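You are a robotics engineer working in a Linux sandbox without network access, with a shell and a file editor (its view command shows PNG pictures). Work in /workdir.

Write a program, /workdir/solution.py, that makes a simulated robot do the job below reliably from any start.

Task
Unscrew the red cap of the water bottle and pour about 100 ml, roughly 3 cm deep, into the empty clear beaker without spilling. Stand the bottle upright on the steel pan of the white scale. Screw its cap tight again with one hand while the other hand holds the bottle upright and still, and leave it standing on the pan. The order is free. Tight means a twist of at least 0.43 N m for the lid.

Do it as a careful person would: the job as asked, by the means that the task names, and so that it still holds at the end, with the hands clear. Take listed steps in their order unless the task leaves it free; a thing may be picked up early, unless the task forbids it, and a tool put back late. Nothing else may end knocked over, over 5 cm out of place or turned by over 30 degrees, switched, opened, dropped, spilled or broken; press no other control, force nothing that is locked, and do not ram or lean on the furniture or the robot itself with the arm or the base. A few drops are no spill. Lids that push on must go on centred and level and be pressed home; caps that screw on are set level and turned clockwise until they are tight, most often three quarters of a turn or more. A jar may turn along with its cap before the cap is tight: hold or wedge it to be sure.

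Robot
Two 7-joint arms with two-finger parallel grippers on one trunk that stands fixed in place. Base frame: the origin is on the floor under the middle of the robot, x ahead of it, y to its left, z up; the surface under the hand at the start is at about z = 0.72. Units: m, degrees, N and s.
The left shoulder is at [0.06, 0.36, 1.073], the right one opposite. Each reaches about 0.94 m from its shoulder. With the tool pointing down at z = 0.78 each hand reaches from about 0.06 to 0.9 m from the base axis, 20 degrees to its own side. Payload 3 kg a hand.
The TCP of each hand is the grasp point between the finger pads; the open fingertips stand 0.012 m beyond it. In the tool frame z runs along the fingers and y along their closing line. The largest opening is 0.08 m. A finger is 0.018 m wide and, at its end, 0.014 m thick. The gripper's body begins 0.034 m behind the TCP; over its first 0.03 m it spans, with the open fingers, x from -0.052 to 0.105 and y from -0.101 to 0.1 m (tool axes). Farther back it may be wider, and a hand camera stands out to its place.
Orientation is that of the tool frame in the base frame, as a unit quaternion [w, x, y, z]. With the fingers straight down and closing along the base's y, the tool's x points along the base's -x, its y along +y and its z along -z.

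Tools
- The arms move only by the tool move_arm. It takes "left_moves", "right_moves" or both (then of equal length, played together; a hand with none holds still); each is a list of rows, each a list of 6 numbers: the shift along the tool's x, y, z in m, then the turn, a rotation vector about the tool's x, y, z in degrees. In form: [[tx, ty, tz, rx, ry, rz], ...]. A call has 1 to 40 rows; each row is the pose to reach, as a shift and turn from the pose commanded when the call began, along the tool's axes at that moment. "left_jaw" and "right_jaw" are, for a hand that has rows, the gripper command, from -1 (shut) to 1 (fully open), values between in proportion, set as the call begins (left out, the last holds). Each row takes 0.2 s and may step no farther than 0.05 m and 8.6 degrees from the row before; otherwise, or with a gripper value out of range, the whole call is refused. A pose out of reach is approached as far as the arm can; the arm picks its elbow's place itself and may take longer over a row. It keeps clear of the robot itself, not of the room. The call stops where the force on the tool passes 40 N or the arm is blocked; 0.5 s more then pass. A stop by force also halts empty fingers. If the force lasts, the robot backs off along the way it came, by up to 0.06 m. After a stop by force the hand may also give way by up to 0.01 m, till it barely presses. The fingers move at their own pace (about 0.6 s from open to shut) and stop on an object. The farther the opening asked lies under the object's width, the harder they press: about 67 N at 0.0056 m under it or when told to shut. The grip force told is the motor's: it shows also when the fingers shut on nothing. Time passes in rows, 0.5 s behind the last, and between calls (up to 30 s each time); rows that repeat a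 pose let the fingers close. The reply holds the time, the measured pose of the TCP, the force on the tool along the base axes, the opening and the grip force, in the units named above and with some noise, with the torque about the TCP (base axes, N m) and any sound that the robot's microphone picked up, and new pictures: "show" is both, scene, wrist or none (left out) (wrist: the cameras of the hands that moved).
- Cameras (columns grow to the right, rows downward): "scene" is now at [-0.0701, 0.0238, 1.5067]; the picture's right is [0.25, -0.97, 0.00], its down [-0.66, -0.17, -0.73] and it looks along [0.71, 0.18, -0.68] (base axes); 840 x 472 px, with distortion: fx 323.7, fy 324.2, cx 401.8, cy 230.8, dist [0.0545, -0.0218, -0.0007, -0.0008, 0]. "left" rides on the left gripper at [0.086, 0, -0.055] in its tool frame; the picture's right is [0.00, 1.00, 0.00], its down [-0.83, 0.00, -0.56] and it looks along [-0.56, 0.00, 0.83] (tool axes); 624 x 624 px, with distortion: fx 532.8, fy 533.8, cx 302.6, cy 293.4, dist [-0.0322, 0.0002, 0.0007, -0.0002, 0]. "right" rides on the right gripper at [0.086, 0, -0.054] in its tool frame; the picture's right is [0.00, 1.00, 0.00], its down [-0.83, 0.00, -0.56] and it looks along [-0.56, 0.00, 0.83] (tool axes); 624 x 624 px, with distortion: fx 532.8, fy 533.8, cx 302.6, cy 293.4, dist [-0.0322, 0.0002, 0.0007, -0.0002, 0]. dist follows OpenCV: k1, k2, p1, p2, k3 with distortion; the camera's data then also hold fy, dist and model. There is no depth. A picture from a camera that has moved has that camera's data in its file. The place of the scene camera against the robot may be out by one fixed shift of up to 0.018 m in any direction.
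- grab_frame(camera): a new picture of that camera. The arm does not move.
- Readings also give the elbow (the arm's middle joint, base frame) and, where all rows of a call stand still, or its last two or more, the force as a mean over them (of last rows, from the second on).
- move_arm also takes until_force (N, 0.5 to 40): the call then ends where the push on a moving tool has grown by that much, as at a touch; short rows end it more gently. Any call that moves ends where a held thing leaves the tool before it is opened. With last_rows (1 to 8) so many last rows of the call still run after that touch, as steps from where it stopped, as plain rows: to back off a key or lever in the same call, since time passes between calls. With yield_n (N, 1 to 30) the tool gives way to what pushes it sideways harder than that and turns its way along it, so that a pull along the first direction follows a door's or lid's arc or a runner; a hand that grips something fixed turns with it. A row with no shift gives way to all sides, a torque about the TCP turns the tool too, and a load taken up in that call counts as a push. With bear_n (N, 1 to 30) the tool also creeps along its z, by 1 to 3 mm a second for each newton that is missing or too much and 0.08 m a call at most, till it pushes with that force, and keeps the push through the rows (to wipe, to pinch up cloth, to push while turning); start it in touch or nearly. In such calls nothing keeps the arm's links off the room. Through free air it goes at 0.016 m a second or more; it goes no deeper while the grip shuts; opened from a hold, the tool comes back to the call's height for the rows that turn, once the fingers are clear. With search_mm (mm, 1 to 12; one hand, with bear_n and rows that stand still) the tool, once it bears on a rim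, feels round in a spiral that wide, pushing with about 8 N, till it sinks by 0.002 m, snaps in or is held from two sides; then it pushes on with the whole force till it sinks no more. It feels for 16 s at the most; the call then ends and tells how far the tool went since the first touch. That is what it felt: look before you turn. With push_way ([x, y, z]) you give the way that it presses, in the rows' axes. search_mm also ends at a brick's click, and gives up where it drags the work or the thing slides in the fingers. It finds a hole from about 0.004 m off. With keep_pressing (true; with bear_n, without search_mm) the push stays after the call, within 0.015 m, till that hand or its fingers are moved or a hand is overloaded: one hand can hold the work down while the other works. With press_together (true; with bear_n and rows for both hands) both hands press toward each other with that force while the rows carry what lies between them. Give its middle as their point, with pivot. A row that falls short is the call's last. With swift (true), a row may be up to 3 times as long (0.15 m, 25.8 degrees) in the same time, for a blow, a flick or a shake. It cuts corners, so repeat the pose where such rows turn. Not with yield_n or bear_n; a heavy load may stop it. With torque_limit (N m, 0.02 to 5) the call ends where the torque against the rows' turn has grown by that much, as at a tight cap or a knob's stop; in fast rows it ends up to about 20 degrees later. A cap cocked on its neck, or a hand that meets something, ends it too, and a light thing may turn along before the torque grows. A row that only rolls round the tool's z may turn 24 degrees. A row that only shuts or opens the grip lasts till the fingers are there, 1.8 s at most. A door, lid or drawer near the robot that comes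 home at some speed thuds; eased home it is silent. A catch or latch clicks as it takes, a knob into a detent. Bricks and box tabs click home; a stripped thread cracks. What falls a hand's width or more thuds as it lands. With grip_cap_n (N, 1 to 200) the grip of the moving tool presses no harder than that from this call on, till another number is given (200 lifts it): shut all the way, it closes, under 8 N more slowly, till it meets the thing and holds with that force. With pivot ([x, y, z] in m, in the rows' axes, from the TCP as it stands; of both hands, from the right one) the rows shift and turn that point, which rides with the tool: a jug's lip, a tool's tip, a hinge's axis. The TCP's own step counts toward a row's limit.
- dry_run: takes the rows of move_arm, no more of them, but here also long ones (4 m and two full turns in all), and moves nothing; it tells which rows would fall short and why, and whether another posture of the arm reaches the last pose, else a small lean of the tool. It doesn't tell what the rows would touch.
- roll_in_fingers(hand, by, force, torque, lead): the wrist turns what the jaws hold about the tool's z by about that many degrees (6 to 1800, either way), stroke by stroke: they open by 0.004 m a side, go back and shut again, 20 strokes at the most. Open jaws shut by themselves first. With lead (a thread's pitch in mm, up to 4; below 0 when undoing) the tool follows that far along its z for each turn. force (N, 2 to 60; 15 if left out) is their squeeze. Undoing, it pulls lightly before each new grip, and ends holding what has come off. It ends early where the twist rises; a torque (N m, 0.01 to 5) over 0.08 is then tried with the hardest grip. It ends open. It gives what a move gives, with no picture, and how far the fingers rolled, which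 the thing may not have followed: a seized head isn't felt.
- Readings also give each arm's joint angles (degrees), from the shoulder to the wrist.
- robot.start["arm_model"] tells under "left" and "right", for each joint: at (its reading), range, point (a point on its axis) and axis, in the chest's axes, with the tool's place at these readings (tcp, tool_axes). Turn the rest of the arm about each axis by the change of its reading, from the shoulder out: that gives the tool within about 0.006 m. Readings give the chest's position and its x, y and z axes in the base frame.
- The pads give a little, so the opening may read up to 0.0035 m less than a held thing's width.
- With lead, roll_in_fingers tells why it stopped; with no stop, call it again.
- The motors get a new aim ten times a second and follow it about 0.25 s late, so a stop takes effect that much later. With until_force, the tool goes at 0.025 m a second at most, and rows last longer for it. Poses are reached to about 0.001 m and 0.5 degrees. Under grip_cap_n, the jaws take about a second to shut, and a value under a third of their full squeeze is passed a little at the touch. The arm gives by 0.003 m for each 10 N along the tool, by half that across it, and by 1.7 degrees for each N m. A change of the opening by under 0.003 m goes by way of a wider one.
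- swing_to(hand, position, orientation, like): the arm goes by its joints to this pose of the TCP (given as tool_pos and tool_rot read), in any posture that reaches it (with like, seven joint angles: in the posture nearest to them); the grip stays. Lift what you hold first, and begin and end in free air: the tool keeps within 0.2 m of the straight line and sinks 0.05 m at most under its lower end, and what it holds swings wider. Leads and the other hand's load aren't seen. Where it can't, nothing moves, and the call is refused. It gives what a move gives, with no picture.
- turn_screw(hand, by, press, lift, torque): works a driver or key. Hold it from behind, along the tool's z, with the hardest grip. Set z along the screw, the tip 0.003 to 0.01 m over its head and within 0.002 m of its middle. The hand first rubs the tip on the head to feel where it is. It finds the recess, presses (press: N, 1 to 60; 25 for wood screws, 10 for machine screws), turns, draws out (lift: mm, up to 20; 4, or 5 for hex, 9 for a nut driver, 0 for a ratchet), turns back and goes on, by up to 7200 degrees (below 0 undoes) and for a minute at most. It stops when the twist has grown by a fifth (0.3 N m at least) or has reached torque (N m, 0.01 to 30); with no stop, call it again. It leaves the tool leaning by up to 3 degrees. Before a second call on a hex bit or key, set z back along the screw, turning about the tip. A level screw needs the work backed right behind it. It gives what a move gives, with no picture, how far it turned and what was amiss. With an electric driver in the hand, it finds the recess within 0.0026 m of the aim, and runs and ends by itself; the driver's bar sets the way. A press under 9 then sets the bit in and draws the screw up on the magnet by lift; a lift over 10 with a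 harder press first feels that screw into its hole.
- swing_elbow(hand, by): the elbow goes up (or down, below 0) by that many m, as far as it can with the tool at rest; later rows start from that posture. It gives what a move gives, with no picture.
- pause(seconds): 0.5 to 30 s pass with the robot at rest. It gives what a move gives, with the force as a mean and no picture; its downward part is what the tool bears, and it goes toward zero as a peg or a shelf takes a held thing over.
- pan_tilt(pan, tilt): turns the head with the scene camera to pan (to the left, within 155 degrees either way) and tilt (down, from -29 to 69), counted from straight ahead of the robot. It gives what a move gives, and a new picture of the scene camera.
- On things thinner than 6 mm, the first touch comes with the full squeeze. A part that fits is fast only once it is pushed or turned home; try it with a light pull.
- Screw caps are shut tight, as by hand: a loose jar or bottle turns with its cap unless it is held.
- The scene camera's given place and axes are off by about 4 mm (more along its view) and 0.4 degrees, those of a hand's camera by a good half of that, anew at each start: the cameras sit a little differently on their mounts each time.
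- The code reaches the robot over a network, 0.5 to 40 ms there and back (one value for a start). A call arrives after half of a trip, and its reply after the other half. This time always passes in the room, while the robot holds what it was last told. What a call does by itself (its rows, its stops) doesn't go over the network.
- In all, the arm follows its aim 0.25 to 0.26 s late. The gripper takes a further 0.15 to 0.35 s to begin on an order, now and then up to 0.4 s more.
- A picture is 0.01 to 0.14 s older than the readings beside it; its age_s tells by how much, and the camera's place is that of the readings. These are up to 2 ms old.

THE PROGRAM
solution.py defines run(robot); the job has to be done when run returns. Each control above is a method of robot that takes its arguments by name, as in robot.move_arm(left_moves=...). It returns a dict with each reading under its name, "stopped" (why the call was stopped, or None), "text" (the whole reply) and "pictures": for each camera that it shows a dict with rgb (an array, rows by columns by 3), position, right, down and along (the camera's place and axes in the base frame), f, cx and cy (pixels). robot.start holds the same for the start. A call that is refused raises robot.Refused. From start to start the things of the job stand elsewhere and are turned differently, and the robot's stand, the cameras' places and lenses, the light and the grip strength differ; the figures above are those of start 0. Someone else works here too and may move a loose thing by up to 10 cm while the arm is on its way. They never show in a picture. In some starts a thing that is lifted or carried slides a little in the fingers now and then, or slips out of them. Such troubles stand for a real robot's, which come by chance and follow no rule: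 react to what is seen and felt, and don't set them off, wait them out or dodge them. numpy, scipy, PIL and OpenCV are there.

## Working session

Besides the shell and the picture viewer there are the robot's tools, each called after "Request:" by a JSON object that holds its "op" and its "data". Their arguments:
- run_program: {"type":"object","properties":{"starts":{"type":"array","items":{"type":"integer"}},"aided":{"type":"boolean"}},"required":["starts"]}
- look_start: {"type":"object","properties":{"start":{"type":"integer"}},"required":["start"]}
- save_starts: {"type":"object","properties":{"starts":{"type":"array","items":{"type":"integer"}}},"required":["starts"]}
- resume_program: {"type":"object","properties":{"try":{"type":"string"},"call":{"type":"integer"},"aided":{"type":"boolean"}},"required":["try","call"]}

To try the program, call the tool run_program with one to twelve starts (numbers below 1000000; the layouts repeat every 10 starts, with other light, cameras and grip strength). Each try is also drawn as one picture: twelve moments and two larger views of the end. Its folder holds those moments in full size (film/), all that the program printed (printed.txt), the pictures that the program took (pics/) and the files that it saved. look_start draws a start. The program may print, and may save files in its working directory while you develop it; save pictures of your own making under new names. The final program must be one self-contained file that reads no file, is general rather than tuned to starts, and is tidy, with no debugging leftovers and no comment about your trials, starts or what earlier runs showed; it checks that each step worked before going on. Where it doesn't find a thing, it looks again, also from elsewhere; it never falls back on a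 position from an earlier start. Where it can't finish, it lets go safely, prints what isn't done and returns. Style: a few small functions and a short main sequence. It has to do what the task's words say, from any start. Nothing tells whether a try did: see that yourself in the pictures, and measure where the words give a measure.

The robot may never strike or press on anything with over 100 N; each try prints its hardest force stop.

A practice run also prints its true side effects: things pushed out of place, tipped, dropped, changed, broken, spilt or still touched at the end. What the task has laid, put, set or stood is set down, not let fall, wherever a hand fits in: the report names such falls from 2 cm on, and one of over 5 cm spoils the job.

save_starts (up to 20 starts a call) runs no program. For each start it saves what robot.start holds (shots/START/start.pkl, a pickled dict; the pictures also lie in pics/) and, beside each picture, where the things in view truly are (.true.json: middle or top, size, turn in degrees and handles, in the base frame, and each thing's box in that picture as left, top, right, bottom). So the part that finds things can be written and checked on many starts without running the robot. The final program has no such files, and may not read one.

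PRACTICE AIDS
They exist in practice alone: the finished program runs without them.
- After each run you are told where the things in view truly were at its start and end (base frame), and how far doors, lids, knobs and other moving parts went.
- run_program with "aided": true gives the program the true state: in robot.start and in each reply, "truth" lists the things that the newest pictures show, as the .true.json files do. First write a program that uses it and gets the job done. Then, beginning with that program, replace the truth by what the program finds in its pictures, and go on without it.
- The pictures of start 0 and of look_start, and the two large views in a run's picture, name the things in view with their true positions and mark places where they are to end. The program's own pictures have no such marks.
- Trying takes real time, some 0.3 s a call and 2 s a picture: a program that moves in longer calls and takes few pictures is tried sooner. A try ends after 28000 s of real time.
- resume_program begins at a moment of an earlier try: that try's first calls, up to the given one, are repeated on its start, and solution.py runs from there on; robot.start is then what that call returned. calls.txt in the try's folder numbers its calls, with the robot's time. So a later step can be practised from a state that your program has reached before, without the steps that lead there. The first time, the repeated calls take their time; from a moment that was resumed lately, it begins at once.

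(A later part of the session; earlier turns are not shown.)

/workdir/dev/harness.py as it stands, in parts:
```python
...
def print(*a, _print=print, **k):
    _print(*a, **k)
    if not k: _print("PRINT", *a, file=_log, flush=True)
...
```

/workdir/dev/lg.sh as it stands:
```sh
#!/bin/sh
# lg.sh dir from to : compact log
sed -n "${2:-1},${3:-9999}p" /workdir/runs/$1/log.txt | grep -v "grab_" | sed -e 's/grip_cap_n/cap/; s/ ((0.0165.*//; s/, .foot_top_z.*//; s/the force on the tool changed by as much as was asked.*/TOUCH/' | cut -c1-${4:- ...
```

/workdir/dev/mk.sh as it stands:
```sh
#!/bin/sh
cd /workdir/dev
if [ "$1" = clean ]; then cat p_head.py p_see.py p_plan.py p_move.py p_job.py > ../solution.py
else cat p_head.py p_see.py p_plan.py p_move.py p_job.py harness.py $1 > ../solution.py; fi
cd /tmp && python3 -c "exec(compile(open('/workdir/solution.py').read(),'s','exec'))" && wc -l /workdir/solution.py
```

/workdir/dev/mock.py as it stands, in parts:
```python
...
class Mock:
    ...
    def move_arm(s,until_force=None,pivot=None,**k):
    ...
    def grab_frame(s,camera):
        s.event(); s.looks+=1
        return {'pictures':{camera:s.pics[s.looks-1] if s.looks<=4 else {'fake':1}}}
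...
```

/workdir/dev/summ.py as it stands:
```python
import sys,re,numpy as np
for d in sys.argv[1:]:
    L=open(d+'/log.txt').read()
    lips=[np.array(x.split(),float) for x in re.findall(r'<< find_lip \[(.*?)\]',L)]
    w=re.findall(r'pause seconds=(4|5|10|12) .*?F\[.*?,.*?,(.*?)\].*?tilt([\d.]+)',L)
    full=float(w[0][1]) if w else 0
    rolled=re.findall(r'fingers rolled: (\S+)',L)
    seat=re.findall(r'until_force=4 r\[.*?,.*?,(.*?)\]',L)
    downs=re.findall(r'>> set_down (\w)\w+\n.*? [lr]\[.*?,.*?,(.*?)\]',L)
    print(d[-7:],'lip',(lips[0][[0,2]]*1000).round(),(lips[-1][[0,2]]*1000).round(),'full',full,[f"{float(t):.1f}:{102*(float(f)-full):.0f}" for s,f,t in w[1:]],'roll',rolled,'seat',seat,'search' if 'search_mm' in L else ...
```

View /workdir/runs/028_start60/film.png

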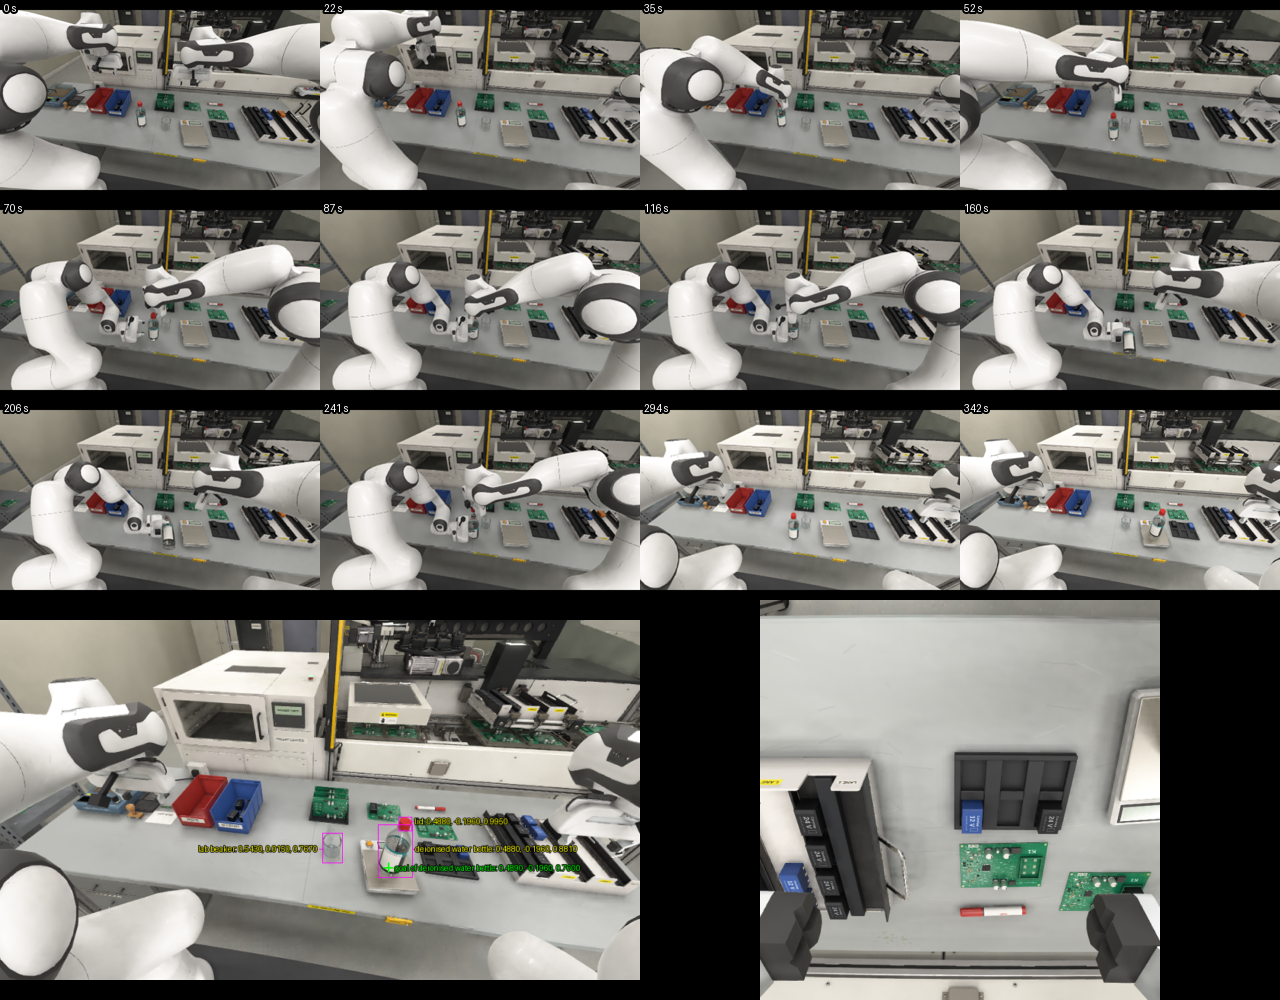

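```bash
cd /workdir; cat runs/028_start60/printed.txt; cat runs/028_start60/calls.txt | awk '{printf "%s:%s %s | ", $1,$2,$4}'; ls runs/028_start60/film; grep -l -i "broken\|crush" -r runs/*/printed.txt runs/*/log.txt | head
```

```text
Done, with 95 ml poured by weight.
1:3.2 move_arm | 2:3.2 grab_frame | 3:6.2 move_arm | 4:6.2 grab_frame | 5:10.2 move_arm | 6:10.3 grab_frame | 7:14.2 move_arm | 8:14.2 grab_frame | 9:22.1 move_arm | 10:25.6 move_arm | 11:25.6 grab_frame | 12:29.6 move_arm | 13:29.6 grab_frame | 14:32.1 move_arm | 15:34.0 move_arm | 16:35.2 move_arm | 17:40.9 move_arm | 18:44.8 move_arm | 19:46.9 move_arm | 20:49.0 move_arm | 21:50.4 move_arm | 22:52.1 move_arm | 23:55.0 swing_to | 24:56.5 move_arm | 25:56.5 grab_frame | 26:59.3 move_arm | 27:64.8 move_arm | 28:64.8 grab_frame | 29:68.8 move_arm | 30:68.8 grab_frame | 31:70.0 move_arm | 32:71.1 move_arm | 33:74.8 move_arm | 34:75.9 move_arm | 35:79.0 move_arm | 36:81.3 move_arm | 37:83.3 move_arm | 38:84.4 move_arm | 39:85.5 move_arm | 40:86.6 move_arm | 41:92.3 move_arm | 42:115.7 roll_in_fingers | 43:117.0 move_arm | 44:118.5 move_arm | 45:121.4 move_arm | 46:124.3 move_arm | 47:124.3 grab_frame | 48:128.7 move_arm | 49:129.8 move_arm | 50:142.3 pause | 51:142.3 grab_frame | 52:147.1 move_arm | 53:147.1 grab_frame | 54:159.6 pause | 55:160.9 move_arm | 56:162.1 move_arm | 57:163.2 move_arm | 58:163.2 grab_frame | 59:164.4 move_arm | 60:165.5 move_arm | 61:166.6 move_arm | 62:169.6 pause | 63:174.1 pause | 64:174.1 grab_frame | 65:175.4 move_arm | 66:178.4 pause | 67:188.9 pause | 68:188.9 grab_frame | 69:190.1 move_arm | 70:191.2 move_arm | 71:192.3 move_arm | 72:195.3 pause | 73:205.8 pause | 74:210.8 move_arm | 75:213.5 move_arm | 76:217.2 move_arm | 77:218.9 move_arm | 78:222.2 move_arm | 79:222.2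 grab_frame | 80:226.2 move_arm | 81:226.2 grab_frame | 82:227.8 move_arm | 83:228.9 move_arm | 84:230.0 move_arm | 85:233.3 move_arm | 86:237.3 move_arm | 87:237.3 grab_frame | 88:241.2 move_arm | 89:241.2 grab_frame | 90:243.6 move_arm | 91:244.8 move_arm | 92:245.9 move_arm | 93:248.5 move_arm | 94:277.1 roll_in_fingers | 95:278.9 move_arm | 96:284.6 move_arm | 97:286.1 move_arm | 98:288.0 move_arm | 99:290.7 move_arm | 100:293.9 swing_to | 101:296.9 move_arm | 102:296.9 grab_frame | 103:302.6 move_arm | 104:302.6 grab_frame | 105:306.6 move_arm | 106:306.6 grab_frame | 107:309.3 move_arm | 108:311.4 move_arm | 109:317.1 move_arm | 110:322.9 move_arm | 111:324.4 move_arm | 112:327.7 move_arm | 113:329.6 move_arm | 114:330.9 move_arm | 115:333.9 move_arm | 116:333.9 grab_frame | 117:337.4 move_arm | 118:337.4 grab_frame | 119:337.9 grab_frame | 120:341.9 move_arm | 00_0s.png
01_22s.png
02_35s.png
03_52s.png
04_70s.png
05_87s.png
06_116s.png
07_160s.png
08_206s.png
09_241s.png
10_294s.png
11_342s.png
```

```bash
cd /workdir; for d in runs/0[01]* runs/02[0-7]*; do f=$d/log.txt; [ -f $f ] || f=$d/printed.txt; echo "$(basename $d) $(grep -o 'L_jaw=-1.*\|left_jaw=-1.*' $f | grep -o 'w0.0[67][0-9]*/[0-9]*' | tr '\n' ' ') $(grep -o 'grip_cap_n=[0-9]* L_jaw=-1' $f | sort -u | tr '\n' ' ')"; done 2>/dev/null | cut -c1-150; dev/mk.sh
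```

```text
002_start0  
003_start0  
004_start0  
005_start0  
006_start0  
007_start0  
008_start0  
009_start0  
010_start0  
011_start0  
012_start0  
012_start1  
012_start10  
012_start11  
012_start2  
012_start3  
012_start4  
012_start5  
012_start6  
012_start7  
012_start8  
012_start9  
013_start10  
013_start11  
013_start12  
013_start13  
013_start14  
013_start15  
013_start16  
013_start17  
013_start18  
013_start19  
014_start0  
014_start1  
015_start0  grip_cap_n=200 L_jaw=-1 
016_start0  
017_start0  grip_cap_n=15 L_jaw=-1 grip_cap_n=25 L_jaw=-1 grip_cap_n=35 L_jaw=-1 
018_start0  grip_cap_n=200 L_jaw=-1 
019_start1  grip_cap_n=35 L_jaw=-1 
020_start1  
021_start1  
022_start1  
023_start1  
024_start20  grip_cap_n=22 L_jaw=-1 grip_cap_n=35 L_jaw=-1 
024_start22  grip_cap_n=22 L_jaw=-1 grip_cap_n=35 L_jaw=-1 
024_start28  grip_cap_n=22 L_jaw=-1 grip_cap_n=35 L_jaw=-1 
024_start29  grip_cap_n=22 L_jaw=-1 grip_cap_n=35 L_jaw=-1 
025_start22  
026_start33 w0.0703/32 w0.07/31  grip_cap_n=22 L_jaw=-1 grip_cap_n=35 L_jaw=-1 
026_start34 w0.0689/31 w0.0674/40  grip_cap_n=35 L_jaw=-1 
026_start36 w0.0701/32 w0.0695/30  grip_cap_n=22 L_jaw=-1 grip_cap_n=35 L_jaw=-1 
026_start37  grip_cap_n=22 L_jaw=-1 
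027_start37 w0.0695/33 w0.0683/32  grip_cap_n=22 L_jaw=-1 grip_cap_n=35 L_jaw=-1 
027_start40 w0.0706/34 w0.0681/32  grip_cap_n=22 L_jaw=-1 grip_cap_n=35 L_jaw=-1 
027_start41 w0.0704/33 w0.0686/32  grip_cap_n=35 L_jaw=-1 
027_start42 w0.0707/30 w0.0705/30  grip_cap_n=22 L_jaw=-1 grip_cap_n=35 L_jaw=-1 
027_start43 w0.0707/31 w0.0704/31  grip_cap_n=22 L_jaw=-1 grip_cap_n=35 L_jaw=-1 
027_start44 w0.0686/33 w0.0685/32  grip_cap_n=35 L_jaw=-1 
027_start45 w0.0692/32 w0.0688/30  grip_cap_n=35 L_jaw=-1 
027_start46 w0.0707/34 w0.0703/30  grip_cap_n=22 L_jaw=-1 grip_cap_n=35 L_jaw=-1 
027_start48 w0.0707/32 w0.0684/30  grip_cap_n=22 L_jaw=-1 grip_cap_n=35 L_jaw=-1 
027_start49 w0.071/31 w0.0671/33  grip_cap_n=22 L_jaw=-1 grip_cap_n=35 L_jaw=-1 
027_start55 w0.069/35 w0.068/31  grip_cap_n=35 L_jaw=-1 
027_start57 w0.0696/32 w0.0688/32  grip_cap_n=22 L_jaw=-1 grip_cap_n=35 L_jaw=-1 
949 /workdir/solution.py
```

Request:
{"op": "run_program", "data": {"starts": [60,69], "aided": true}}

```text
start 60: the program ran to its end; ended at 339 s after 109 calls; force stops 0; side effects: none; picture: runs/029_start60/film.png
truly, at the start (base frame, m): deionised water bottle middle [0.548, 0.213, 0.841], turned 55.0 degrees; lab beaker middle [0.543, 0.015, 0.767], turned 141.0 degrees; top of the scale pan top [0.489, -0.196, 0.76], turned 95.0 degrees; lid middle [0.548, 0.213, 0.955], turned 55.0 degrees; scale tare button middle [0.594, -0.134, 0.759], slid to -0.0 (shut 0.0, open 0.004); scale pan middle [0.489, -0.196, 0.757], slid to 0.0002 (shut 0.0, open 0.004); counting scale middle [0.519, -0.193, 0.738], turned 95.0 degrees; circuit board middle [0.747, 0.04, 0.784], turned -90.0 degrees
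truly, at the end (base frame, m): deionised water bottle middle [0.488, -0.192, 0.881], turned 5.0 degrees; lab beaker middle [0.543, 0.015, 0.767], turned 141.0 degrees; top of the scale pan top [0.489, -0.196, 0.76], turned 95.0 degrees; lid middle [0.488, -0.192, 0.995], turned -86.0 degrees; scale tare button middle [0.594, -0.134, 0.759], slid to -0.0 (shut 0.0, open 0.004); scale pan middle [0.489, -0.196, 0.757], slid to 0.0005 (shut 0.0, open 0.004); counting scale middle [0.519, -0.193, 0.738], turned 95.0 degrees; circuit board middle [0.747, 0.04, 0.784], turned -90.0 degrees; circuit board middle [0.787, 0.04, 0.784], turned -90.0 degrees; board rack middle [0.792, 0.04, 0.745], turned -90.0 degrees
truly, parts that move: scale tare button slides from 0 (shut) to 4 (open) mm: -0 at the start, -0 to -0 on the way, -0 at the end; scale pan slides from 0 (shut) to 4 (open) mm: 0.2 at the start, 0.2 to 0.5 on the way, 0.5 at the end
Done, with 98 ml poured by weight.

start 69: the program ran to its end; ended at 338 s after 116 calls; force stops 0; side effects: none; picture: runs/029_start69/film.png
truly, at the start (base frame, m): deionised water bottle middle [0.715, 0.212, 0.841], turned -115.0 degrees; lab beaker middle [0.413, 0.118, 0.767], turned -10.0 degrees; top of the scale pan top [0.527, -0.192, 0.76], turned -68.0 degrees; lid middle [0.715, 0.212, 0.955], turned -115.0 degrees; relay middle [0.64, 0.429, 0.739], turned -92.0 degrees; stock bin middle [0.665, 0.455, 0.782], turned -90.0 degrees; relay middle [0.635, 0.483, 0.739], turned -100.0 degrees; relay middle [0.72, 0.427, 0.739], turned -76.0 degrees; scale pan middle [0.527, -0.192, 0.757], slid to 0.0002 (shut 0.0, open 0.004); circuit board middle [0.643, 0.04, 0.784], turned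 -90.0 degrees; relay middle [0.715, 0.481, 0.739], turned -84.0 degrees; circuit board middle [0.683, 0.04, 0.784], turned -90.0 degrees; relay middle [0.73, -0.168, 0.737], turned -90.0 degrees; counting scale middle [0.499, -0.203, 0.738], turned -68.0 degrees
truly, at the end (base frame, m): deionised water bottle middle [0.525, -0.195, 0.881], turned -178.0 degrees; lab beaker middle [0.413, 0.118, 0.767], turned -10.0 degrees; top of the scale pan top [0.527, -0.192, 0.76], turned -68.0 degrees; lid middle [0.525, -0.195, 0.995], turned 104.0 degrees; relay middle [0.519, -0.492, 0.738], turned -90.0 degrees; relay pocket tray middle [0.483, -0.43, 0.726], turned -90.0 degrees; relay middle [0.498, -0.737, 0.769], turned -90.0 degrees; relay middle [0.519, -0.368, 0.738], turned -90.0 degrees; scale tare button middle [0.445, -0.282, 0.759], slid to -0.0 (shut 0.0, open 0.004)
truly, parts that move: scale pan slides from 0 (shut) to 4 (open) mm: 0.2 at the start, 0.2 to 0.5 on the way, 0.5 at the end; scale tare button slides from 0 (shut) to 4 (open) mm: -0 at the start, -0 to -0 on the way, -0 at the end
Done, with 110 ml poured by weight.
```

```bash
cd /workdir/dev; python3 summ.py ../runs/029_* | cut -c1-260; ./lg.sh 029_start60 1 400 170 | grep -v "TRUE lid\|^<< find_bottle\|>> measure\|beaker_near" | sed -n '22,130p'; grep -n -B8 -A6 "refused" ../runs/029_start69/log.txt | cut -c1-200
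```

```text
start60 lip [132.   1.] [132.   1.] full -3.29 ['89.3:33', '91.4:98'] roll ['-370.0', '261.0'] seat ['0.972'] search [('l', '0.9536'), ('l', '0.8294'), ('r', '0.9934')] None: 1 heard [] []
start69 lip [126.   2.] [126.   2.] full -3.17 ['89.5:23', '91.9:87', '92.5:110'] roll ['-360.0', '261.0'] seat ['0.957']  [('l', '0.9541'), ('l', '0.836'), ('r', '0.9932')] None: 1 heard [] []
16 t36 move_ L=3 l[0.5473,0.212,0.9534] F[-0.13,-0.15,0.1] w0.08/0 q[18,3,-1,134,0,43,-35]
17 t42 move_ L=9 cap=22 L_jaw=-1 l[0.5474,0.212,0.9534] F[0.12,0.1,-0.09] w0.0339/18 q[18,3,-1,134,0,43,-35]
>> move_bottle left ([0.451 0.1   0.954],arr) ([0.451 0.1   0.954],arr)
18 t46 move_ L=17 l[0.4507,0.1004,0.9722] F[0.04,-0.28,-3.12] w0.0339/18 q[26,-5,7,141,1,45,-36]
      TRUE ter bottle [0.451 0.101 0.86 ] 38.0 0
>> set_down left
19 t48 move_ L=12 until_force=3 l[0.4508,0.1004,0.9536] F[-0.1,0.1,-2.6] w0.0339/18 q[26,-3,7,142,1,42,-36] !! stopped in row 9 (left hand): TOUCH
      TRUE ter bottle [0.451 0.102 0.842] 38.0 1
20 t50 move_ L=4 cap=200 L_jaw=1 l[0.451,0.1003,0.9536] F[0.0,-0.03,-0.51] w0.0796/0 q[26,-3,7,142,1,42,-36]
21 t52 move_ L=4 l[0.4496,0.0994,1.0102] F[0.09,0.23,0.01] w0.0796/0 q[26,-9,7,138,2,51,-36]
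22 t53 move_ L=6 l[0.45,0.1001,1.1181] F[-0.61,0.14,0.53] w0.0796/0 q[26,-16,7,128,2,67,-37]
23 t56 swing  l[0.4372,0.1783,1.1197] F[0.2,0.0,0.5] w0.0796/0 q[-23,-25,19,159,99,92,46]
24 t58 move_ L=5 l[0.4351,0.1796,1.0396] F[0.21,-0.3,-0.46] w0.0796/0 q[-23,-11,20,159,98,90,31]
26 t61 move_ L=11 l[0.4383,0.1751,0.8289] F[0.0,0.05,-0.38] w0.0796/0 q[-22,34,17,145,92,80,2]
27 t66 move_ R=25 r[0.4513,0.1031,1.0118] F[0.0,0.04,-0.42] w0.0803/0 q[31,14,20,110,-6,57,14]
29 t70 move_ R=17 r[0.4513,0.0969,1.0067] F[-0.18,0.04,0.0] w0.0803/0 q[22,14,30,112,-8,56,-75]
>> grip_body left [0.4502 0.1033 0.72  ] -80
31 t74 move_ L=15 until_force=3 l[0.4497,0.109,0.8318] F[0.1,-0.8,0.5] w0.0796/0 q[-17,35,23,142,101,76,2]
32 t75 move_ L=3 l[0.4488,0.1069,0.8298] F[0.25,0.02,0.0] w0.0796/0 q[-17,36,23,142,101,76,1]
33 t78 move_ L=9 cap=35 L_jaw=-1 l[0.4492,0.1068,0.8296] F[0.1,0.13,0.06] w0.0701/37 q[-17,36,23,142,102,76,1]
      TRUE ter bottle [0.45  0.103 0.841] 37.0 0
>> unscrew right
>> grip_cap right [0.4502 0.1033 0.72  ]
34 t80 move_ R=9 r[0.4497,0.1041,0.9843] F[-0.2,-0.33,-0.05] w0.0803/0 q[27,16,24,112,-9,54,-29]
35 t82 move_ R=8 until_force=5 r[0.4501,0.1036,0.955] F[0.4,-1.0,0.1] w0.0803/0 q[28,19,24,113,-10,50,-28]
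36 t83 move_ R=3 r[0.4509,0.1028,0.9536] F[-0.18,-0.11,-0.07] w0.0803/0 q[28,19,24,114,-10,49,-28]
37 t89 move_ R=9 cap=22 R_jaw=-1 r[0.4501,0.103,0.9536] F[-0.39,-0.04,0.0] w0.034/18 q[28,19,24,114,-10,49,-28]
>> twist right -900 2 come off
38 t113 roll_ by=-900 force=40 torque=2 lead=-3 r[0.4507,0.1005,0.9632] F[1.0,0.3,0.0] w0.0335/35 q[-1,27,55,113,-27,54,-207] T[-0.02,0.01,0.01] !! fingers rolled: -370.0
<< twist -370
39 t114 move_ R=4 r[0.45,0.1005,1.0082] F[-0.35,-0.46,0.36] w0.0335/25 q[-9,27,65,110,-29,60,-206]
<< open_the_bottle None
>> persist left right
>> pour_the_water left right
>> bring_over left right
>> search right beaker [0.5415 0.0165 0.814 ] 0.42
40 t116 move_ R=5 r[0.4511,0.1015,1.084] F[0.06,-0.44,0.38] w0.0335/25 q[-17,31,79,104,-32,73,-204]
41 t119 move_ R=12 r[0.45,0.1007,1.085] F[0.0,0.0,0.1] w0.0335/25 q[2,14,52,105,-12,66,-56]
42 t122 move_ R=12 r[0.4696,-0.1583,1.0842] F[-0.12,-0.19,-0.32] w0.0335/26 q[-14,-24,35,138,23,58,-60]
<< search [0.5415 0.0185 0.72  ]
>> move_bottle left ([ 0.3678 -0.0081  0.87  ],arr)
44 t127 move_ L=15 l[0.3683,-0.0083,0.8709] F[-0.01,-0.49,-3.06] w0.0679/31 q[-8,29,36,151,124,73,-5]
      TRUE ter bottle [ 0.369 -0.012  0.883] 37.0 0
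45 t128 move_ L=3 l[0.368,-0.0075,0.8697] F[-0.02,-0.03,-3.47] w0.0679/31 q[-8,29,36,151,124,74,-5]
46 t140 pause seconds=12 l[0.368,-0.0075,0.8697] F[0.03,-0.04,-3.29] w0.0679/31 tilt0.23
<< bring_over Pour(h=-80,drop=0.025,lift=0.04)
48 t145 move_ L=21 l[0.4116,-0.0004,0.84] F[-0.11,-0.17,-3.3] w0.0679/32 q[-17,41,39,142,115,66,78]
      TRUE ter bottle [ 0.424 -0.002  0.841] 90.0 85
>> meter_out left right Pour(h=-80,drop=0.025,lift=0.04)
<< find_lip [ 0.1319 -0.013   0.0011]
50 t147 move_ L=3 l[0.413,-0.0028,0.8461] F[0.02,-0.04,-3.15] w0.0679/32 q[-17,40,40,142,116,66,81]
      TRUE ter bottle [ 0.426 -0.005  0.847] 94.0 87
51 t148 move_ L=3 l[0.4138,-0.0028,0.8444] F[-0.37,0.2,-3.36] w0.0679/31 q[-17,40,40,142,116,66,81]
      TRUE ter bottle [ 0.426 -0.004  0.845] 94.0 87
<< find_lip [ 0.1319 -0.013   0.0012]
>> tip left Pour(h=-80,drop=0.025,lift=0.04) 89.29
53 t149 move_ L=3 pivot=(0.1319,-0.013,0.001211) l[0.4152,-0.003,0.8485] F[-0.2,-0.1,-3.0] w0.0679/32 tilt88.93 q[-18,40,41,142,116,65,83]
      TRUE ter bottle [ 0.428 -0.005  0.849] 98.0 89
54 t150 move_ L=3 pivot=(0.1319,-0.013,0.001211) l[0.4153,-0.004,0.849] F[-0.7,0.2,-3.1] w0.0679/31 tilt88.93 q[-18,40,41,142,116,65,83]
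55 t151 move_ L=3 pivot=(0.1319,-0.013,0.001211) l[0.4151,-0.0033,0.8494] F[-0.2,-0.6,-3.5] w0.0679/32 tilt89.33 q[-18,40,41,142,116,65,84]
56 t154 pause seconds=2.5 l[0.415,-0.0033,0.8494] F[-0.01,0.17,-3.02] w0.0679/31 tilt89.33
57 t159 pause seconds=4 l[0.415,-0.0033,0.8494] F[-0.01,-0.01,-2.97] w0.0679/32 tilt89.33
<< find_lip [ 0.1319 -0.013   0.0013]
>> tip left Pour(h=-80,drop=0.025,lift=0.04) 91.44
59 t160 move_ L=3 pivot=(0.1319,-0.013,0.001253) l[0.4164,-0.0033,0.8535] F[0.3,0.7,-3.4] w0.0679/31 tilt90.91 q[-18,39,41,142,116,65,86]
      TRUE ter bottle [ 0.429 -0.005  0.853] 102.0 91
60 t161 move_ L=3 pivot=(0.1319,-0.013,0.001253) l[0.4161,-0.0034,0.8536] F[0.1,0.2,-3.3] w0.0679/31 tilt90.83 q[-18,39,41,142,116,65,86]
61 t162 move_ L=3 pivot=(0.1319,-0.013,0.001253) l[0.415,-0.0037,0.8548] F[0.3,0.5,-2.9] w0.0679/31 tilt91.40 q[-18,39,42,143,116,65,86]
      TRUE ter bottle [ 0.428 -0.006  0.855] 103.0 91
62 t165 pause seconds=2.5 l[0.4151,-0.0037,0.8548] F[-0.02,0.12,-2.59] w0.0679/32 tilt91.40
63 t176 pause seconds=10 l[0.4151,-0.0037,0.8548] F[-0.03,-0.04,-2.33] w0.0679/31 tilt91.40
64 t181 move_ L=22 l[0.3693,-0.0101,0.8701] F[0.36,0.05,-2.29] w0.0682/30 q[-8,29,36,150,124,73,-4]
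      TRUE ter bottle [ 0.37  -0.014  0.882] 37.0 1
>> put_back left
>> move_bottle left ([0.4495 0.1072 0.83  ],arr)
65 t184 move_ L=13 l[0.4501,0.1081,0.8725] F[0.23,0.31,-2.19] w0.0682/31 q[-18,27,25,146,103,77,6]
      TRUE ter bottle [0.451 0.104 0.884] 37.0 0
>> set_down left
66 t187 move_ L=19 until_force=3 l[0.4508,0.1074,0.8294] F[0.3,0.4,0.1] w0.0682/31 q[-17,36,23,142,101,76,1] !! stopped in row 16 (left hand): TOUCH
      TRUE ter bottle [0.451 0.104 0.842] 37.0 0
67 t189 move_ L=4 cap=200 L_jaw=1 l[0.4512,0.1077,0.8295] F[0.03,-0.06,0.09] w0.0798/0 q[-17,36,23,142,101,76,2]
>> persist left right
>> close_the_bottle left right
>> take_hold left right
68 t192 move_ R=14 r[0.4518,0.1041,1.0097] F[0.08,0.14,-0.5] w0.0335/25 q[-2,23,57,110,-22,59,24]
70 t196 move_ R=17 r[0.4507,0.1043,1.0081] F[-0.08,-0.08,-0.06] w0.0335/25 q[-12,34,72,108,-36,64,-56]
>> grip_body left [0.4515 0.1033 0.72  ] -80
72 t200 move_ L=9 cap=35 L_jaw=-1 l[0.4512,0.1077,0.8294] F[-0.09,-0.06,0.16] w0.0676/32 q[-17,36,23,142,101,76,2]
>> seat_cap right
73 t204 move_ R=17 r[0.4505,0.1035,1.0085] F[0.51,0.11,-0.09] w0.0335/25 q[-1,22,56,110,-22,59,24]
75 t208 move_ R=17 r[0.4512,0.1031,1.0101] F[-0.01,-0.05,-0.13] w0.0335/25 q[-12,34,72,108,-36,65,-57]
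77 t210 move_ R=9 r[0.4516,0.1028,0.9821] F[0.04,0.02,-0.12] w0.0335/25 q[-6,30,62,110,-31,59,-15]
78 t212 move_ R=12 until_force=4 r[0.4518,0.1035,0.972] F[0.5,0.1,-1.1] w0.0335/25 q[-5,30,61,111,-31,58,-15] !! stopped in row 5 (right hand): TOUCH
79 t230 move_ R=3 bear_n=6 search_mm=5 r[0.4556,0.1073,0.9573] F[-0.26,-0.55,5.5] w0.0335/25 q[-3,32,58,110,-32,56,-15] !! the right tool went since the first touch: [0.0
      TRUE ter bottle [0.454 0.105 0.842] 37.0 1
>> twist right 900 0.65 rose to the torque
80 t260 roll_ by=900 force=40 torque=0.65 lead=3 r[0.4515,0.1054,0.9545] F[0.34,0.33,-0.06] w0.0517/0 q[12,23,41,112,-19,51,11] T[-0.01,0.01,-0.02] !! fingers rolled: 261
      TRUE ter bottle [0.452 0.103 0.842] 34.0 1
<< twist 261
>> let_go left right
81 t261 move_ R=4 cap=200 R_jaw=1 r[0.4515,0.1054,0.9545] F[0.27,0.12,0.0] w0.0795/0 q[12,23,41,112,-19,51,11]
82 t267 move_ R=26 r[0.3621,-0.5176,1.1225] F[-0.18,-0.82,-0.11] w0.0795/0 q[-25,-40,-2,147,-2,72,-26]
83 t268 move_ R=3 r[0.3599,-0.5205,1.1187] F[-0.23,-0.19,0.03] w0.0795/0 q[-25,-40,-3,148,-2,72,-26]
84 t270 move_ L=4 cap=200 L_jaw=1 l[0.451,0.1076,0.8294] F[-0.05,0.11,-0.19] w0.0801/0 q[-17,36,23,142,101,76,2]
85 t272 move_ L=7 l[0.4409,0.1767,0.8289] F[-0.31,-0.11,0.16] w0.0801/0 q[-22,34,17,144,92,80,2]
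86 t274 move_ L=11 l[0.4394,0.177,1.1215] F[-0.18,0.06,0.65] w0.0801/0 q[-22,-24,18,158,99,92,46]
87 t278 swing  l[0.3598,0.5201,1.1205] F[-0.1,-0.8,-0.3] w0.0801/0 q[-29,-40,1,148,1,72,-29]
>> persist left right
>> stand_it_on_the_pan left right
```

```bash
cd /workdir; cp runs/028_start60/solution.py dev/clean_028.py; cat > solution.py <<'E'
def run(robot):
    s = robot.start
    print({k: s[k] for k in s if k.startswith("left") and "joint" not in k or k in ("clock", "stopped")})
    r = robot.grab_frame(camera="left")
    print([(t["name"], t.get("centre"), t.get("tilt"), {k: v for k, v in t.items() if k not in ("name", "centre", "tilt", "box", "size", "yaw")}) for t in r.get("truth", []) if "bottle" in t["name"]])
E
```

```text
(no output)
```

Request:
{"op": "resume_program", "data": {"try": "028_start60", "call": 54, "aided": true}}

```text
start 60: the program ran to its end; ended at 160 s after 1 calls; force stops 0; side effects: water bottle tipped; water bottle is still touched; water bottle/cap is still touched; picture: runs/030_start60/film.png
truly, at the start (base frame, m): deionised water bottle middle [0.548, 0.213, 0.841], turned 55.0 degrees; lab beaker middle [0.543, 0.015, 0.767], turned 141.0 degrees; top of the scale pan top [0.489, -0.196, 0.76], turned 95.0 degrees; lid middle [0.548, 0.213, 0.955], turned 55.0 degrees; scale tare button middle [0.594, -0.134, 0.759], slid to -0.0 (shut 0.0, open 0.004); scale pan middle [0.489, -0.196, 0.757], slid to 0.0002 (shut 0.0, open 0.004); counting scale middle [0.519, -0.193, 0.738], turned 95.0 degrees; circuit board middle [0.747, 0.04, 0.784], turned -90.0 degrees
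truly, at the end (base frame, m): deionised water bottle middle [0.388, -0.008, 0.838], turned 85.0 degrees; lab beaker middle [0.543, 0.015, 0.767], turned 141.0 degrees; top of the scale pan top [0.489, -0.196, 0.76], turned 95.0 degrees; lid middle [0.472, -0.159, 1.079], turned -164.0 degrees; scale pan middle [0.489, -0.196, 0.757], slid to 0.0002 (shut 0.0, open 0.004); scale tare button middle [0.594, -0.134, 0.759], slid to -0.0 (shut 0.0, open 0.004); counting scale middle [0.519, -0.193, 0.738], turned 95.0 degrees; circuit board middle [0.747, 0.04, 0.784], turned -90.0 degrees; circuit board middle [0.787, 0.04, 0.784], turned -90.0 degrees; board rack middle [0.792, 0.04, 0.745], turned -90.0 degrees; circuit board middle [0.827, 0.04, 0.784], turned -90.0 degrees; relay middle [0.623, -0.368, 0.738], turned -90.0 degrees
truly, parts that move: scale tare button slides from 0 (shut) to 4 (open) mm: -0 at the start, -0 to -0 on the way, -0 at the end; scale pan slides from 0 (shut) to 4 (open) mm: 0.2 at the start, 0.2 to 0.2 on the way, 0.2 at the end
{'stopped': None, 'clock': 159.6, 'left_tool_pos': [0.4143, 0.0008, 0.8404], 'left_tool_rot': [0.7, 0.708, 0.032, 0.09], 'left_wrist_force': [1.4, 0.3, -3.1], 'left_mean force': [0.01, -0.02, -3.2], 'left_torque': [0.07, -0.21, -0.01], 'left_gripper_width': 0.0666, 'left_grip_force': 35.0, 'left_elbow': [0.3201, 0.3841, 1.2713]}
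[('deionised water bottle', [0.388, -0.008, 0.838], 85, {'foot_top_z': [0.778, 0.898]})]
```

Request:
{"op": "resume_program", "data": {"try": "028_start60", "call": 84, "aided": true}}

```text
start 60: the program ran to its end; ended at 231 s after 1 calls; force stops 0; side effects: water bottle/cap is still touched; water bottle is still touched; picture: runs/031_start60/film.png
truly, at the start (base frame, m): deionised water bottle middle [0.548, 0.213, 0.841], turned 55.0 degrees; lab beaker middle [0.543, 0.015, 0.767], turned 141.0 degrees; top of the scale pan top [0.489, -0.196, 0.76], turned 95.0 degrees; lid middle [0.548, 0.213, 0.955], turned 55.0 degrees; scale tare button middle [0.594, -0.134, 0.759], slid to -0.0 (shut 0.0, open 0.004); scale pan middle [0.489, -0.196, 0.757], slid to 0.0002 (shut 0.0, open 0.004); counting scale middle [0.519, -0.193, 0.738], turned 95.0 degrees; circuit board middle [0.747, 0.04, 0.784], turned -90.0 degrees
truly, at the end (base frame, m): deionised water bottle middle [0.452, 0.101, 0.842], turned 24.0 degrees; lab beaker middle [0.543, 0.015, 0.767], turned 141.0 degrees; top of the scale pan top [0.489, -0.196, 0.76], turned 95.0 degrees; lid middle [0.451, 0.101, 1.007], turned -102.0 degrees; scale tare button middle [0.594, -0.134, 0.759], slid to -0.0 (shut 0.0, open 0.004); scale pan middle [0.489, -0.196, 0.757], slid to 0.0002 (shut 0.0, open 0.004); circuit board middle [0.747, 0.04, 0.784], turned -90.0 degrees; counting scale middle [0.519, -0.193, 0.738], turned 95.0 degrees; board rack middle [0.792, 0.04, 0.745], turned -90.0 degrees
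truly, parts that move: scale tare button slides from 0 (shut) to 4 (open) mm: -0 at the start, -0 to -0 on the way, -0 at the end; scale pan slides from 0 (shut) to 4 (open) mm: 0.2 at the start, 0.2 to 0.2 on the way, 0.2 at the end
{'stopped': None, 'clock': 230.6, 'left_tool_pos': [0.4496, 0.1023, 0.8292], 'left_tool_rot': [0.456, 0.543, -0.455, 0.539], 'left_wrist_force': [1.3, 0.7, 0.0], 'left_mean force': [-0.03, 0.44, 0.25], 'left_torque': [0.02, -0.01, -0.01], 'left_gripper_width': 0.08, 'left_grip_force': 0.0, 'left_elbow': [0.3068, 0.4081, 1.2801]}
[('deionised water bottle', [0.452, 0.101, 0.842], 0, {'foot_top_z': [0.72, 0.963]})]
```

Request:
{"op": "resume_program", "data": {"try": "028_start60", "call": 85, "aided": true}}

```text
start 60: the program ran to its end; ended at 234 s after 1 calls; force stops 0; side effects: water bottle is still touched; water bottle/cap is still touched; picture: runs/032_start60/film.png
truly, at the start (base frame, m): deionised water bottle middle [0.548, 0.213, 0.841], turned 55.0 degrees; lab beaker middle [0.543, 0.015, 0.767], turned 141.0 degrees; top of the scale pan top [0.489, -0.196, 0.76], turned 95.0 degrees; lid middle [0.548, 0.213, 0.955], turned 55.0 degrees; scale tare button middle [0.594, -0.134, 0.759], slid to -0.0 (shut 0.0, open 0.004); scale pan middle [0.489, -0.196, 0.757], slid to 0.0002 (shut 0.0, open 0.004); counting scale middle [0.519, -0.193, 0.738], turned 95.0 degrees; circuit board middle [0.747, 0.04, 0.784], turned -90.0 degrees
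truly, at the end (base frame, m): deionised water bottle middle [0.45, 0.1, 0.841], turned 24.0 degrees; lab beaker middle [0.543, 0.015, 0.767], turned 141.0 degrees; top of the scale pan top [0.489, -0.196, 0.76], turned 95.0 degrees; lid middle [0.451, 0.101, 1.007], turned -102.0 degrees; scale tare button middle [0.594, -0.134, 0.759], slid to -0.0 (shut 0.0, open 0.004); scale pan middle [0.489, -0.196, 0.757], slid to 0.0002 (shut 0.0, open 0.004); circuit board middle [0.747, 0.04, 0.784], turned -90.0 degrees; counting scale middle [0.519, -0.193, 0.738], turned 95.0 degrees; board rack middle [0.792, 0.04, 0.745], turned -90.0 degrees
truly, parts that move: scale tare button slides from 0 (shut) to 4 (open) mm: -0 at the start, -0 to -0 on the way, -0 at the end; scale pan slides from 0 (shut) to 4 (open) mm: 0.2 at the start, 0.2 to 0.2 on the way, 0.2 at the end
{'stopped': None, 'clock': 233.9, 'left_tool_pos': [0.45, 0.1023, 0.8294], 'left_tool_rot': [0.455, 0.54, -0.459, 0.54], 'left_wrist_force': [1.4, 0.3, 0.1], 'left_mean force': [0.04, -0.01, 0.15], 'left_torque': [0.03, -0.02, -0.01], 'left_gripper_width': 0.065, 'left_grip_force': 32.0, 'left_elbow': [0.3071, 0.4051, 1.2823]}
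[('deionised water bottle', [0.45, 0.1, 0.841], 0, {'foot_top_z': [0.72, 0.963]})]
```

Request:
{"op": "resume_program", "data": {"try": "028_start60", "call": 94, "aided": true}}

```text
start 60: the program ran to its end; ended at 288 s after 1 calls; force stops 0; side effects: water bottle is still touched; picture: runs/033_start60/film.png
truly, at the start (base frame, m): deionised water bottle middle [0.548, 0.213, 0.841], turned 55.0 degrees; lab beaker middle [0.543, 0.015, 0.767], turned 141.0 degrees; top of the scale pan top [0.489, -0.196, 0.76], turned 95.0 degrees; lid middle [0.548, 0.213, 0.955], turned 55.0 degrees; scale tare button middle [0.594, -0.134, 0.759], slid to -0.0 (shut 0.0, open 0.004); scale pan middle [0.489, -0.196, 0.757], slid to 0.0002 (shut 0.0, open 0.004); counting scale middle [0.519, -0.193, 0.738], turned 95.0 degrees; circuit board middle [0.747, 0.04, 0.784], turned -90.0 degrees
truly, at the end (base frame, m): deionised water bottle middle [0.451, 0.1, 0.842], turned 25.0 degrees; lab beaker middle [0.543, 0.015, 0.767], turned 141.0 degrees; top of the scale pan top [0.489, -0.196, 0.76], turned 95.0 degrees; lid middle [0.452, 0.098, 0.956], turned 171.0 degrees; scale tare button middle [0.594, -0.134, 0.759], slid to -0.0 (shut 0.0, open 0.004); scale pan middle [0.489, -0.196, 0.757], slid to 0.0002 (shut 0.0, open 0.004); circuit board middle [0.747, 0.04, 0.784], turned -90.0 degrees; counting scale middle [0.519, -0.193, 0.738], turned 95.0 degrees; board rack middle [0.792, 0.04, 0.745], turned -90.0 degrees
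truly, parts that move: scale tare button slides from 0 (shut) to 4 (open) mm: -0 at the start, -0 to -0 on the way, -0 at the end; scale pan slides from 0 (shut) to 4 (open) mm: 0.2 at the start, 0.2 to 0.2 on the way, 0.2 at the end
{'stopped': 'the twist at the wrist rose to the torque asked for', 'clock': 287.7, 'left_tool_pos': [0.4499, 0.1025, 0.8295], 'left_tool_rot': [0.455, 0.54, -0.459, 0.54], 'left_wrist_force': [1.2, 0.8, 0.8], 'left_mean force': [0.49, 0.49, 1.55], 'left_torque': [0.02, -0.03, -0.01], 'left_gripper_width': 0.0651, 'left_grip_force': 32.6, 'left_elbow': [0.3071, 0.4051, 1.2823]}
[('deionised water bottle', [0.451, 0.1, 0.842], 1, {'foot_top_z': [0.719, 0.965]})]
```

Request:
{"op": "resume_program", "data": {"try": "028_start60", "call": 120}}

```text
start 60: the program ran to its end; ended at 357 s after 1 calls; force stops 0; side effects: none; picture: runs/034_start60/film.png
truly, at the start (base frame, m): deionised water bottle middle [0.548, 0.213, 0.841], turned 55.0 degrees; lab beaker middle [0.543, 0.015, 0.767], turned 141.0 degrees; top of the scale pan top [0.489, -0.196, 0.76], turned 95.0 degrees; lid middle [0.548, 0.213, 0.955], turned 55.0 degrees; scale tare button middle [0.594, -0.134, 0.759], slid to -0.0 (shut 0.0, open 0.004); scale pan middle [0.489, -0.196, 0.757], slid to 0.0002 (shut 0.0, open 0.004); counting scale middle [0.519, -0.193, 0.738], turned 95.0 degrees; circuit board middle [0.747, 0.04, 0.784], turned -90.0 degrees
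truly, at the end (base frame, m): deionised water bottle middle [0.449, 0.101, 0.841], turned 24.0 degrees; lab beaker middle [0.543, 0.015, 0.767], turned 141.0 degrees; top of the scale pan top [0.489, -0.196, 0.76], turned 95.0 degrees; circuit board middle [0.832, -0.22, 0.73], turned -90.0 degrees; relay middle [0.834, -0.168, 0.737], turned -90.0 degrees; circuit board middle [0.757, -0.43, 0.73], turned -88.0 degrees; marker pen middle [0.882, -0.44, 0.729], turned -87.0 degrees; relay middle [0.623, -0.368, 0.738], turned -90.0 degrees; scale tare button middle [0.594, -0.134, 0.759], slid to -0.0 (shut 0.0, open 0.004); relay middle [0.623, -0.492, 0.738], turned -90.0 degrees; relay pocket tray middle [0.587, -0.43, 0.726], turned -90.0 degrees
truly, parts that move: scale tare button slides from 0 (shut) to 4 (open) mm: -0 at the start, -0 to -0 on the way, -0 at the end; scale pan slides from 0 (shut) to 4 (open) mm: 0.2 at the start, 0.2 to 0.2 on the way, 0.2 at the end
{'stopped': None, 'clock': 356.8, 'left_tool_pos': [0.3599, 0.5197, 1.1196], 'left_tool_rot': [0.001, 0.0, 1.0, 0.0], 'left_wrist_force': [0.4, 0.1, -0.3], 'left_mean force': [0.45, 0.11, 0.05], 'left_torque': [0.01, -0.01, 0.01], 'left_gripper_width': 0.08, 'left_grip_force': 0.1, 'left_elbow': [-0.061, 0.289, 1.368]}
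[]
```

```bash
cd /workdir; for n in 015 016 017 018 019; do echo == $n; for d in runs/${n}_*; do ls $d | tr '\n' ' '; echo; grep -n -i "jaw=-\|crack\|heard\|sound" $d/log.txt $d/printed.txt 2>/dev/null | cut -c1-230 | head -14; done; done
```

```text
== 015
calls.txt film film.png log.txt pics printed.txt solution.py 
runs/015_start0/log.txt:41:25 t49 move_ L=1 grip_cap_n=200 L_jaw=-1 l[0.548,0.2131,0.9577] F[0.05,0.03,0.01] w0.0336 q[23,3,-6,134,0,44,-35] !! left joints allow a turn about the tool's z of: [170.0,-150.0]
runs/015_start0/log.txt:65:35 t70 swing  l[0.4362,0.178,1.1201] F[0.6,-0.3,-0.4] w0.0701 q[-22,-25,19,159,99,92,46] !! heard: thud,thud
== 016
a.png b.png c.png calls.txt d.png film film.png log.txt pics printed.txt solution.py 
== 017
calls.txt film film.png log.txt printed.txt solution.py 
runs/017_start0/log.txt:12:7 t57 move_ L=1 grip_cap_n=15 L_jaw=-1 l[0.5486,0.213,0.9578] F[0.13,0.01,-0.03] w0.0339 q[23,2,-6,134,0,43,-34]
runs/017_start0/log.txt:31:18 t74 move_ L=1 grip_cap_n=15 L_jaw=-1 l[0.4458,0.1213,0.9577] F[-0.23,0.01,-0.02] w0.0344 q[34,-6,-2,144,-1,42,-18]
runs/017_start0/log.txt:49:27 t90 move_ L=1 grip_cap_n=25 L_jaw=-1 l[0.5438,0.2081,0.9578] F[-0.16,-0.06,0.18] w0.0336 q[28,2,-10,134,0,44,-33]
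runs/017_start0/log.txt:66:36 t105 move_ L=1 grip_cap_n=25 L_jaw=-1 l[0.4458,0.1163,0.9582] F[0.01,-0.31,0.08] w0.0339 q[33,-6,-1,144,0,42,-17]
runs/017_start0/log.txt:84:45 t120 move_ L=1 grip_cap_n=25 L_jaw=-1 l[0.5453,0.2066,0.9583] F[0.18,-0.15,0.0] w0.0338 q[27,2,-9,134,1,44,-33]
runs/017_start0/log.txt:104:57 t138 move_ L=1 grip_cap_n=35 L_jaw=-1 l[0.445,0.1202,0.9574] F[0.05,-0.16,-0.25] w0.0339 q[32,-6,0,144,0,42,-19]
runs/017_start0/log.txt:123:69 t156 move_ L=1 grip_cap_n=35 L_jaw=-1 l[0.5441,0.2098,0.9575] F[0.01,0.08,0.16] w0.0341 q[25,2,-8,134,0,44,-33]
runs/017_start0/log.txt:141:79 t172 move_ L=1 grip_cap_n=35 L_jaw=-1 l[0.4425,0.1209,0.958] F[-0.09,0.15,0.05] w0.0333 q[31,-7,1,145,0,42,-18]
== 018
calls.txt film film.png log.txt printed.txt solution.py 
runs/018_start0/log.txt:9:4 t54 move_ L=8 grip_cap_n=200 L_jaw=-1 l[0.5482,0.2126,0.9585] F[0.03,0.07,0.09] w0.0332 q[23,2,-6,134,0,44,-33]
runs/018_start0/log.txt:14:8 t62 move_ L=8 grip_cap_n=200 L_jaw=-1 l[0.5465,0.2122,0.9582] F[0.16,-0.07,0.1] w0.0333 q[23,2,-6,134,0,44,-32]
== 019
calls.txt film film.png log.txt pics printed.txt solution.py 
runs/019_start1/log.txt:42:28 t60 move_ L=1 grip_cap_n=35 L_jaw=-1 l[0.4509,0.1108,0.83] F[0.4,-0.01,1.7] w0.0707 q[-18,36,23,142,101,76,1]
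runs/019_start1/log.txt:65:44 t85 move_ R=1 grip_cap_n=200 R_jaw=-1 r[0.4507,0.1062,0.9578] F[0.57,-0.02,0.53] w0.0333 q[48,17,2,113,0,50,-35]
```

```bash
cd /workdir; grep -n "move_arm\|grab" runs/029_start60/calls.txt | sed -n '28,42p' | tr '\n' '|'; cat > dev/x1.py <<'E'
def run(robot):
    for f in FORCES:
        r = robot.move_arm(left_moves=[[0] * 6] * 9, left_jaw=-1, grip_cap_n=f)
        extra = [l for l in r["text"].split("\n") if l and not l.startswith(("left_", "right_", "chest", "head pan", "clock", "picture", "truth")) and "joints allow" not in l]
        print(f, r["left_gripper_width"], r["left_grip_force"], extra)
        robot.move_arm(left_moves=[[0] * 6] * 4, left_jaw=1, grip_cap_n=200)
E
(echo "FORCES=[20,25,30,35,35,35,40,45]"; cat dev/x1.py) > solution.py
```

```text
29:29 70.1 s move_arm|30:30 70.1 s grab_frame|31:31 73.7 s move_arm|32:32 74.8 s move_arm|33:33 77.9 s move_arm|34:34 80.2 s move_arm|35:35 82.3 s move_arm|36:36 83.4 s move_arm|37:37 89.3 s move_arm|39:39 114.3 s move_arm|40:40 115.8 s move_arm|41:41 118.8 s move_arm|42:42 121.7 s move_arm|43:43 121.7 s grab_frame|44:44 126.9 s move_arm|
```

Request:
{"op": "resume_program", "data": {"try": "029_start60", "call": 32}}

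```text
start 60: the program ran to its end; ended at 112 s after 16 calls; force stops 0; side effects: none; picture: runs/035_start60/film.png
truly, at the start (base frame, m): deionised water bottle middle [0.548, 0.213, 0.841], turned 55.0 degrees; lab beaker middle [0.543, 0.015, 0.767], turned 141.0 degrees; top of the scale pan top [0.489, -0.196, 0.76], turned 95.0 degrees; lid middle [0.548, 0.213, 0.955], turned 55.0 degrees; scale tare button middle [0.594, -0.134, 0.759], slid to -0.0 (shut 0.0, open 0.004); scale pan middle [0.489, -0.196, 0.757], slid to 0.0002 (shut 0.0, open 0.004); counting scale middle [0.519, -0.193, 0.738], turned 95.0 degrees; circuit board middle [0.747, 0.04, 0.784], turned -90.0 degrees
truly, at the end (base frame, m): deionised water bottle middle [0.45, 0.103, 0.841], turned 37.0 degrees; lab beaker middle [0.543, 0.015, 0.767], turned 141.0 degrees; top of the scale pan top [0.489, -0.196, 0.76], turned 95.0 degrees; lid middle [0.45, 0.103, 0.955], turned 37.0 degrees; scale tare button middle [0.594, -0.134, 0.759], slid to -0.0 (shut 0.0, open 0.004); scale pan middle [0.489, -0.196, 0.757], slid to 0.0002 (shut 0.0, open 0.004); circuit board middle [0.747, 0.04, 0.784], turned -90.0 degrees; counting scale middle [0.519, -0.193, 0.738], turned 95.0 degrees; circuit board middle [0.787, 0.04, 0.784], turned -90.0 degrees; board rack middle [0.792, 0.04, 0.745], turned -90.0 degrees; circuit board middle [0.827, 0.04, 0.784], turned -90.0 degrees; relay middle [0.69, 0.429, 0.739], turned -92.0 degrees; stock bin middle [0.715, 0.455, 0.782], turned -90.0 degrees
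truly, parts that move: scale tare button slides from 0 (shut) to 4 (open) mm: -0 at the start, -0 to -0 on the way, -0 at the end; scale pan slides from 0 (shut) to 4 (open) mm: 0.2 at the start, 0.2 to 0.2 on the way, 0.2 at the end
20 0.0724 16.8 []
25 0.0713 24.6 []
30 0.0709 26.5 []
35 0.0706 31.0 []
35 0.0707 32.9 []
35 0.0706 31.0 []
40 0.0704 34.4 []
45 0.07 36.1 []
```

```bash
cd /workdir; (echo "FORCES=[50,55,60,200]"; cat dev/x1.py) > solution.py
```

```text
(no output)
```

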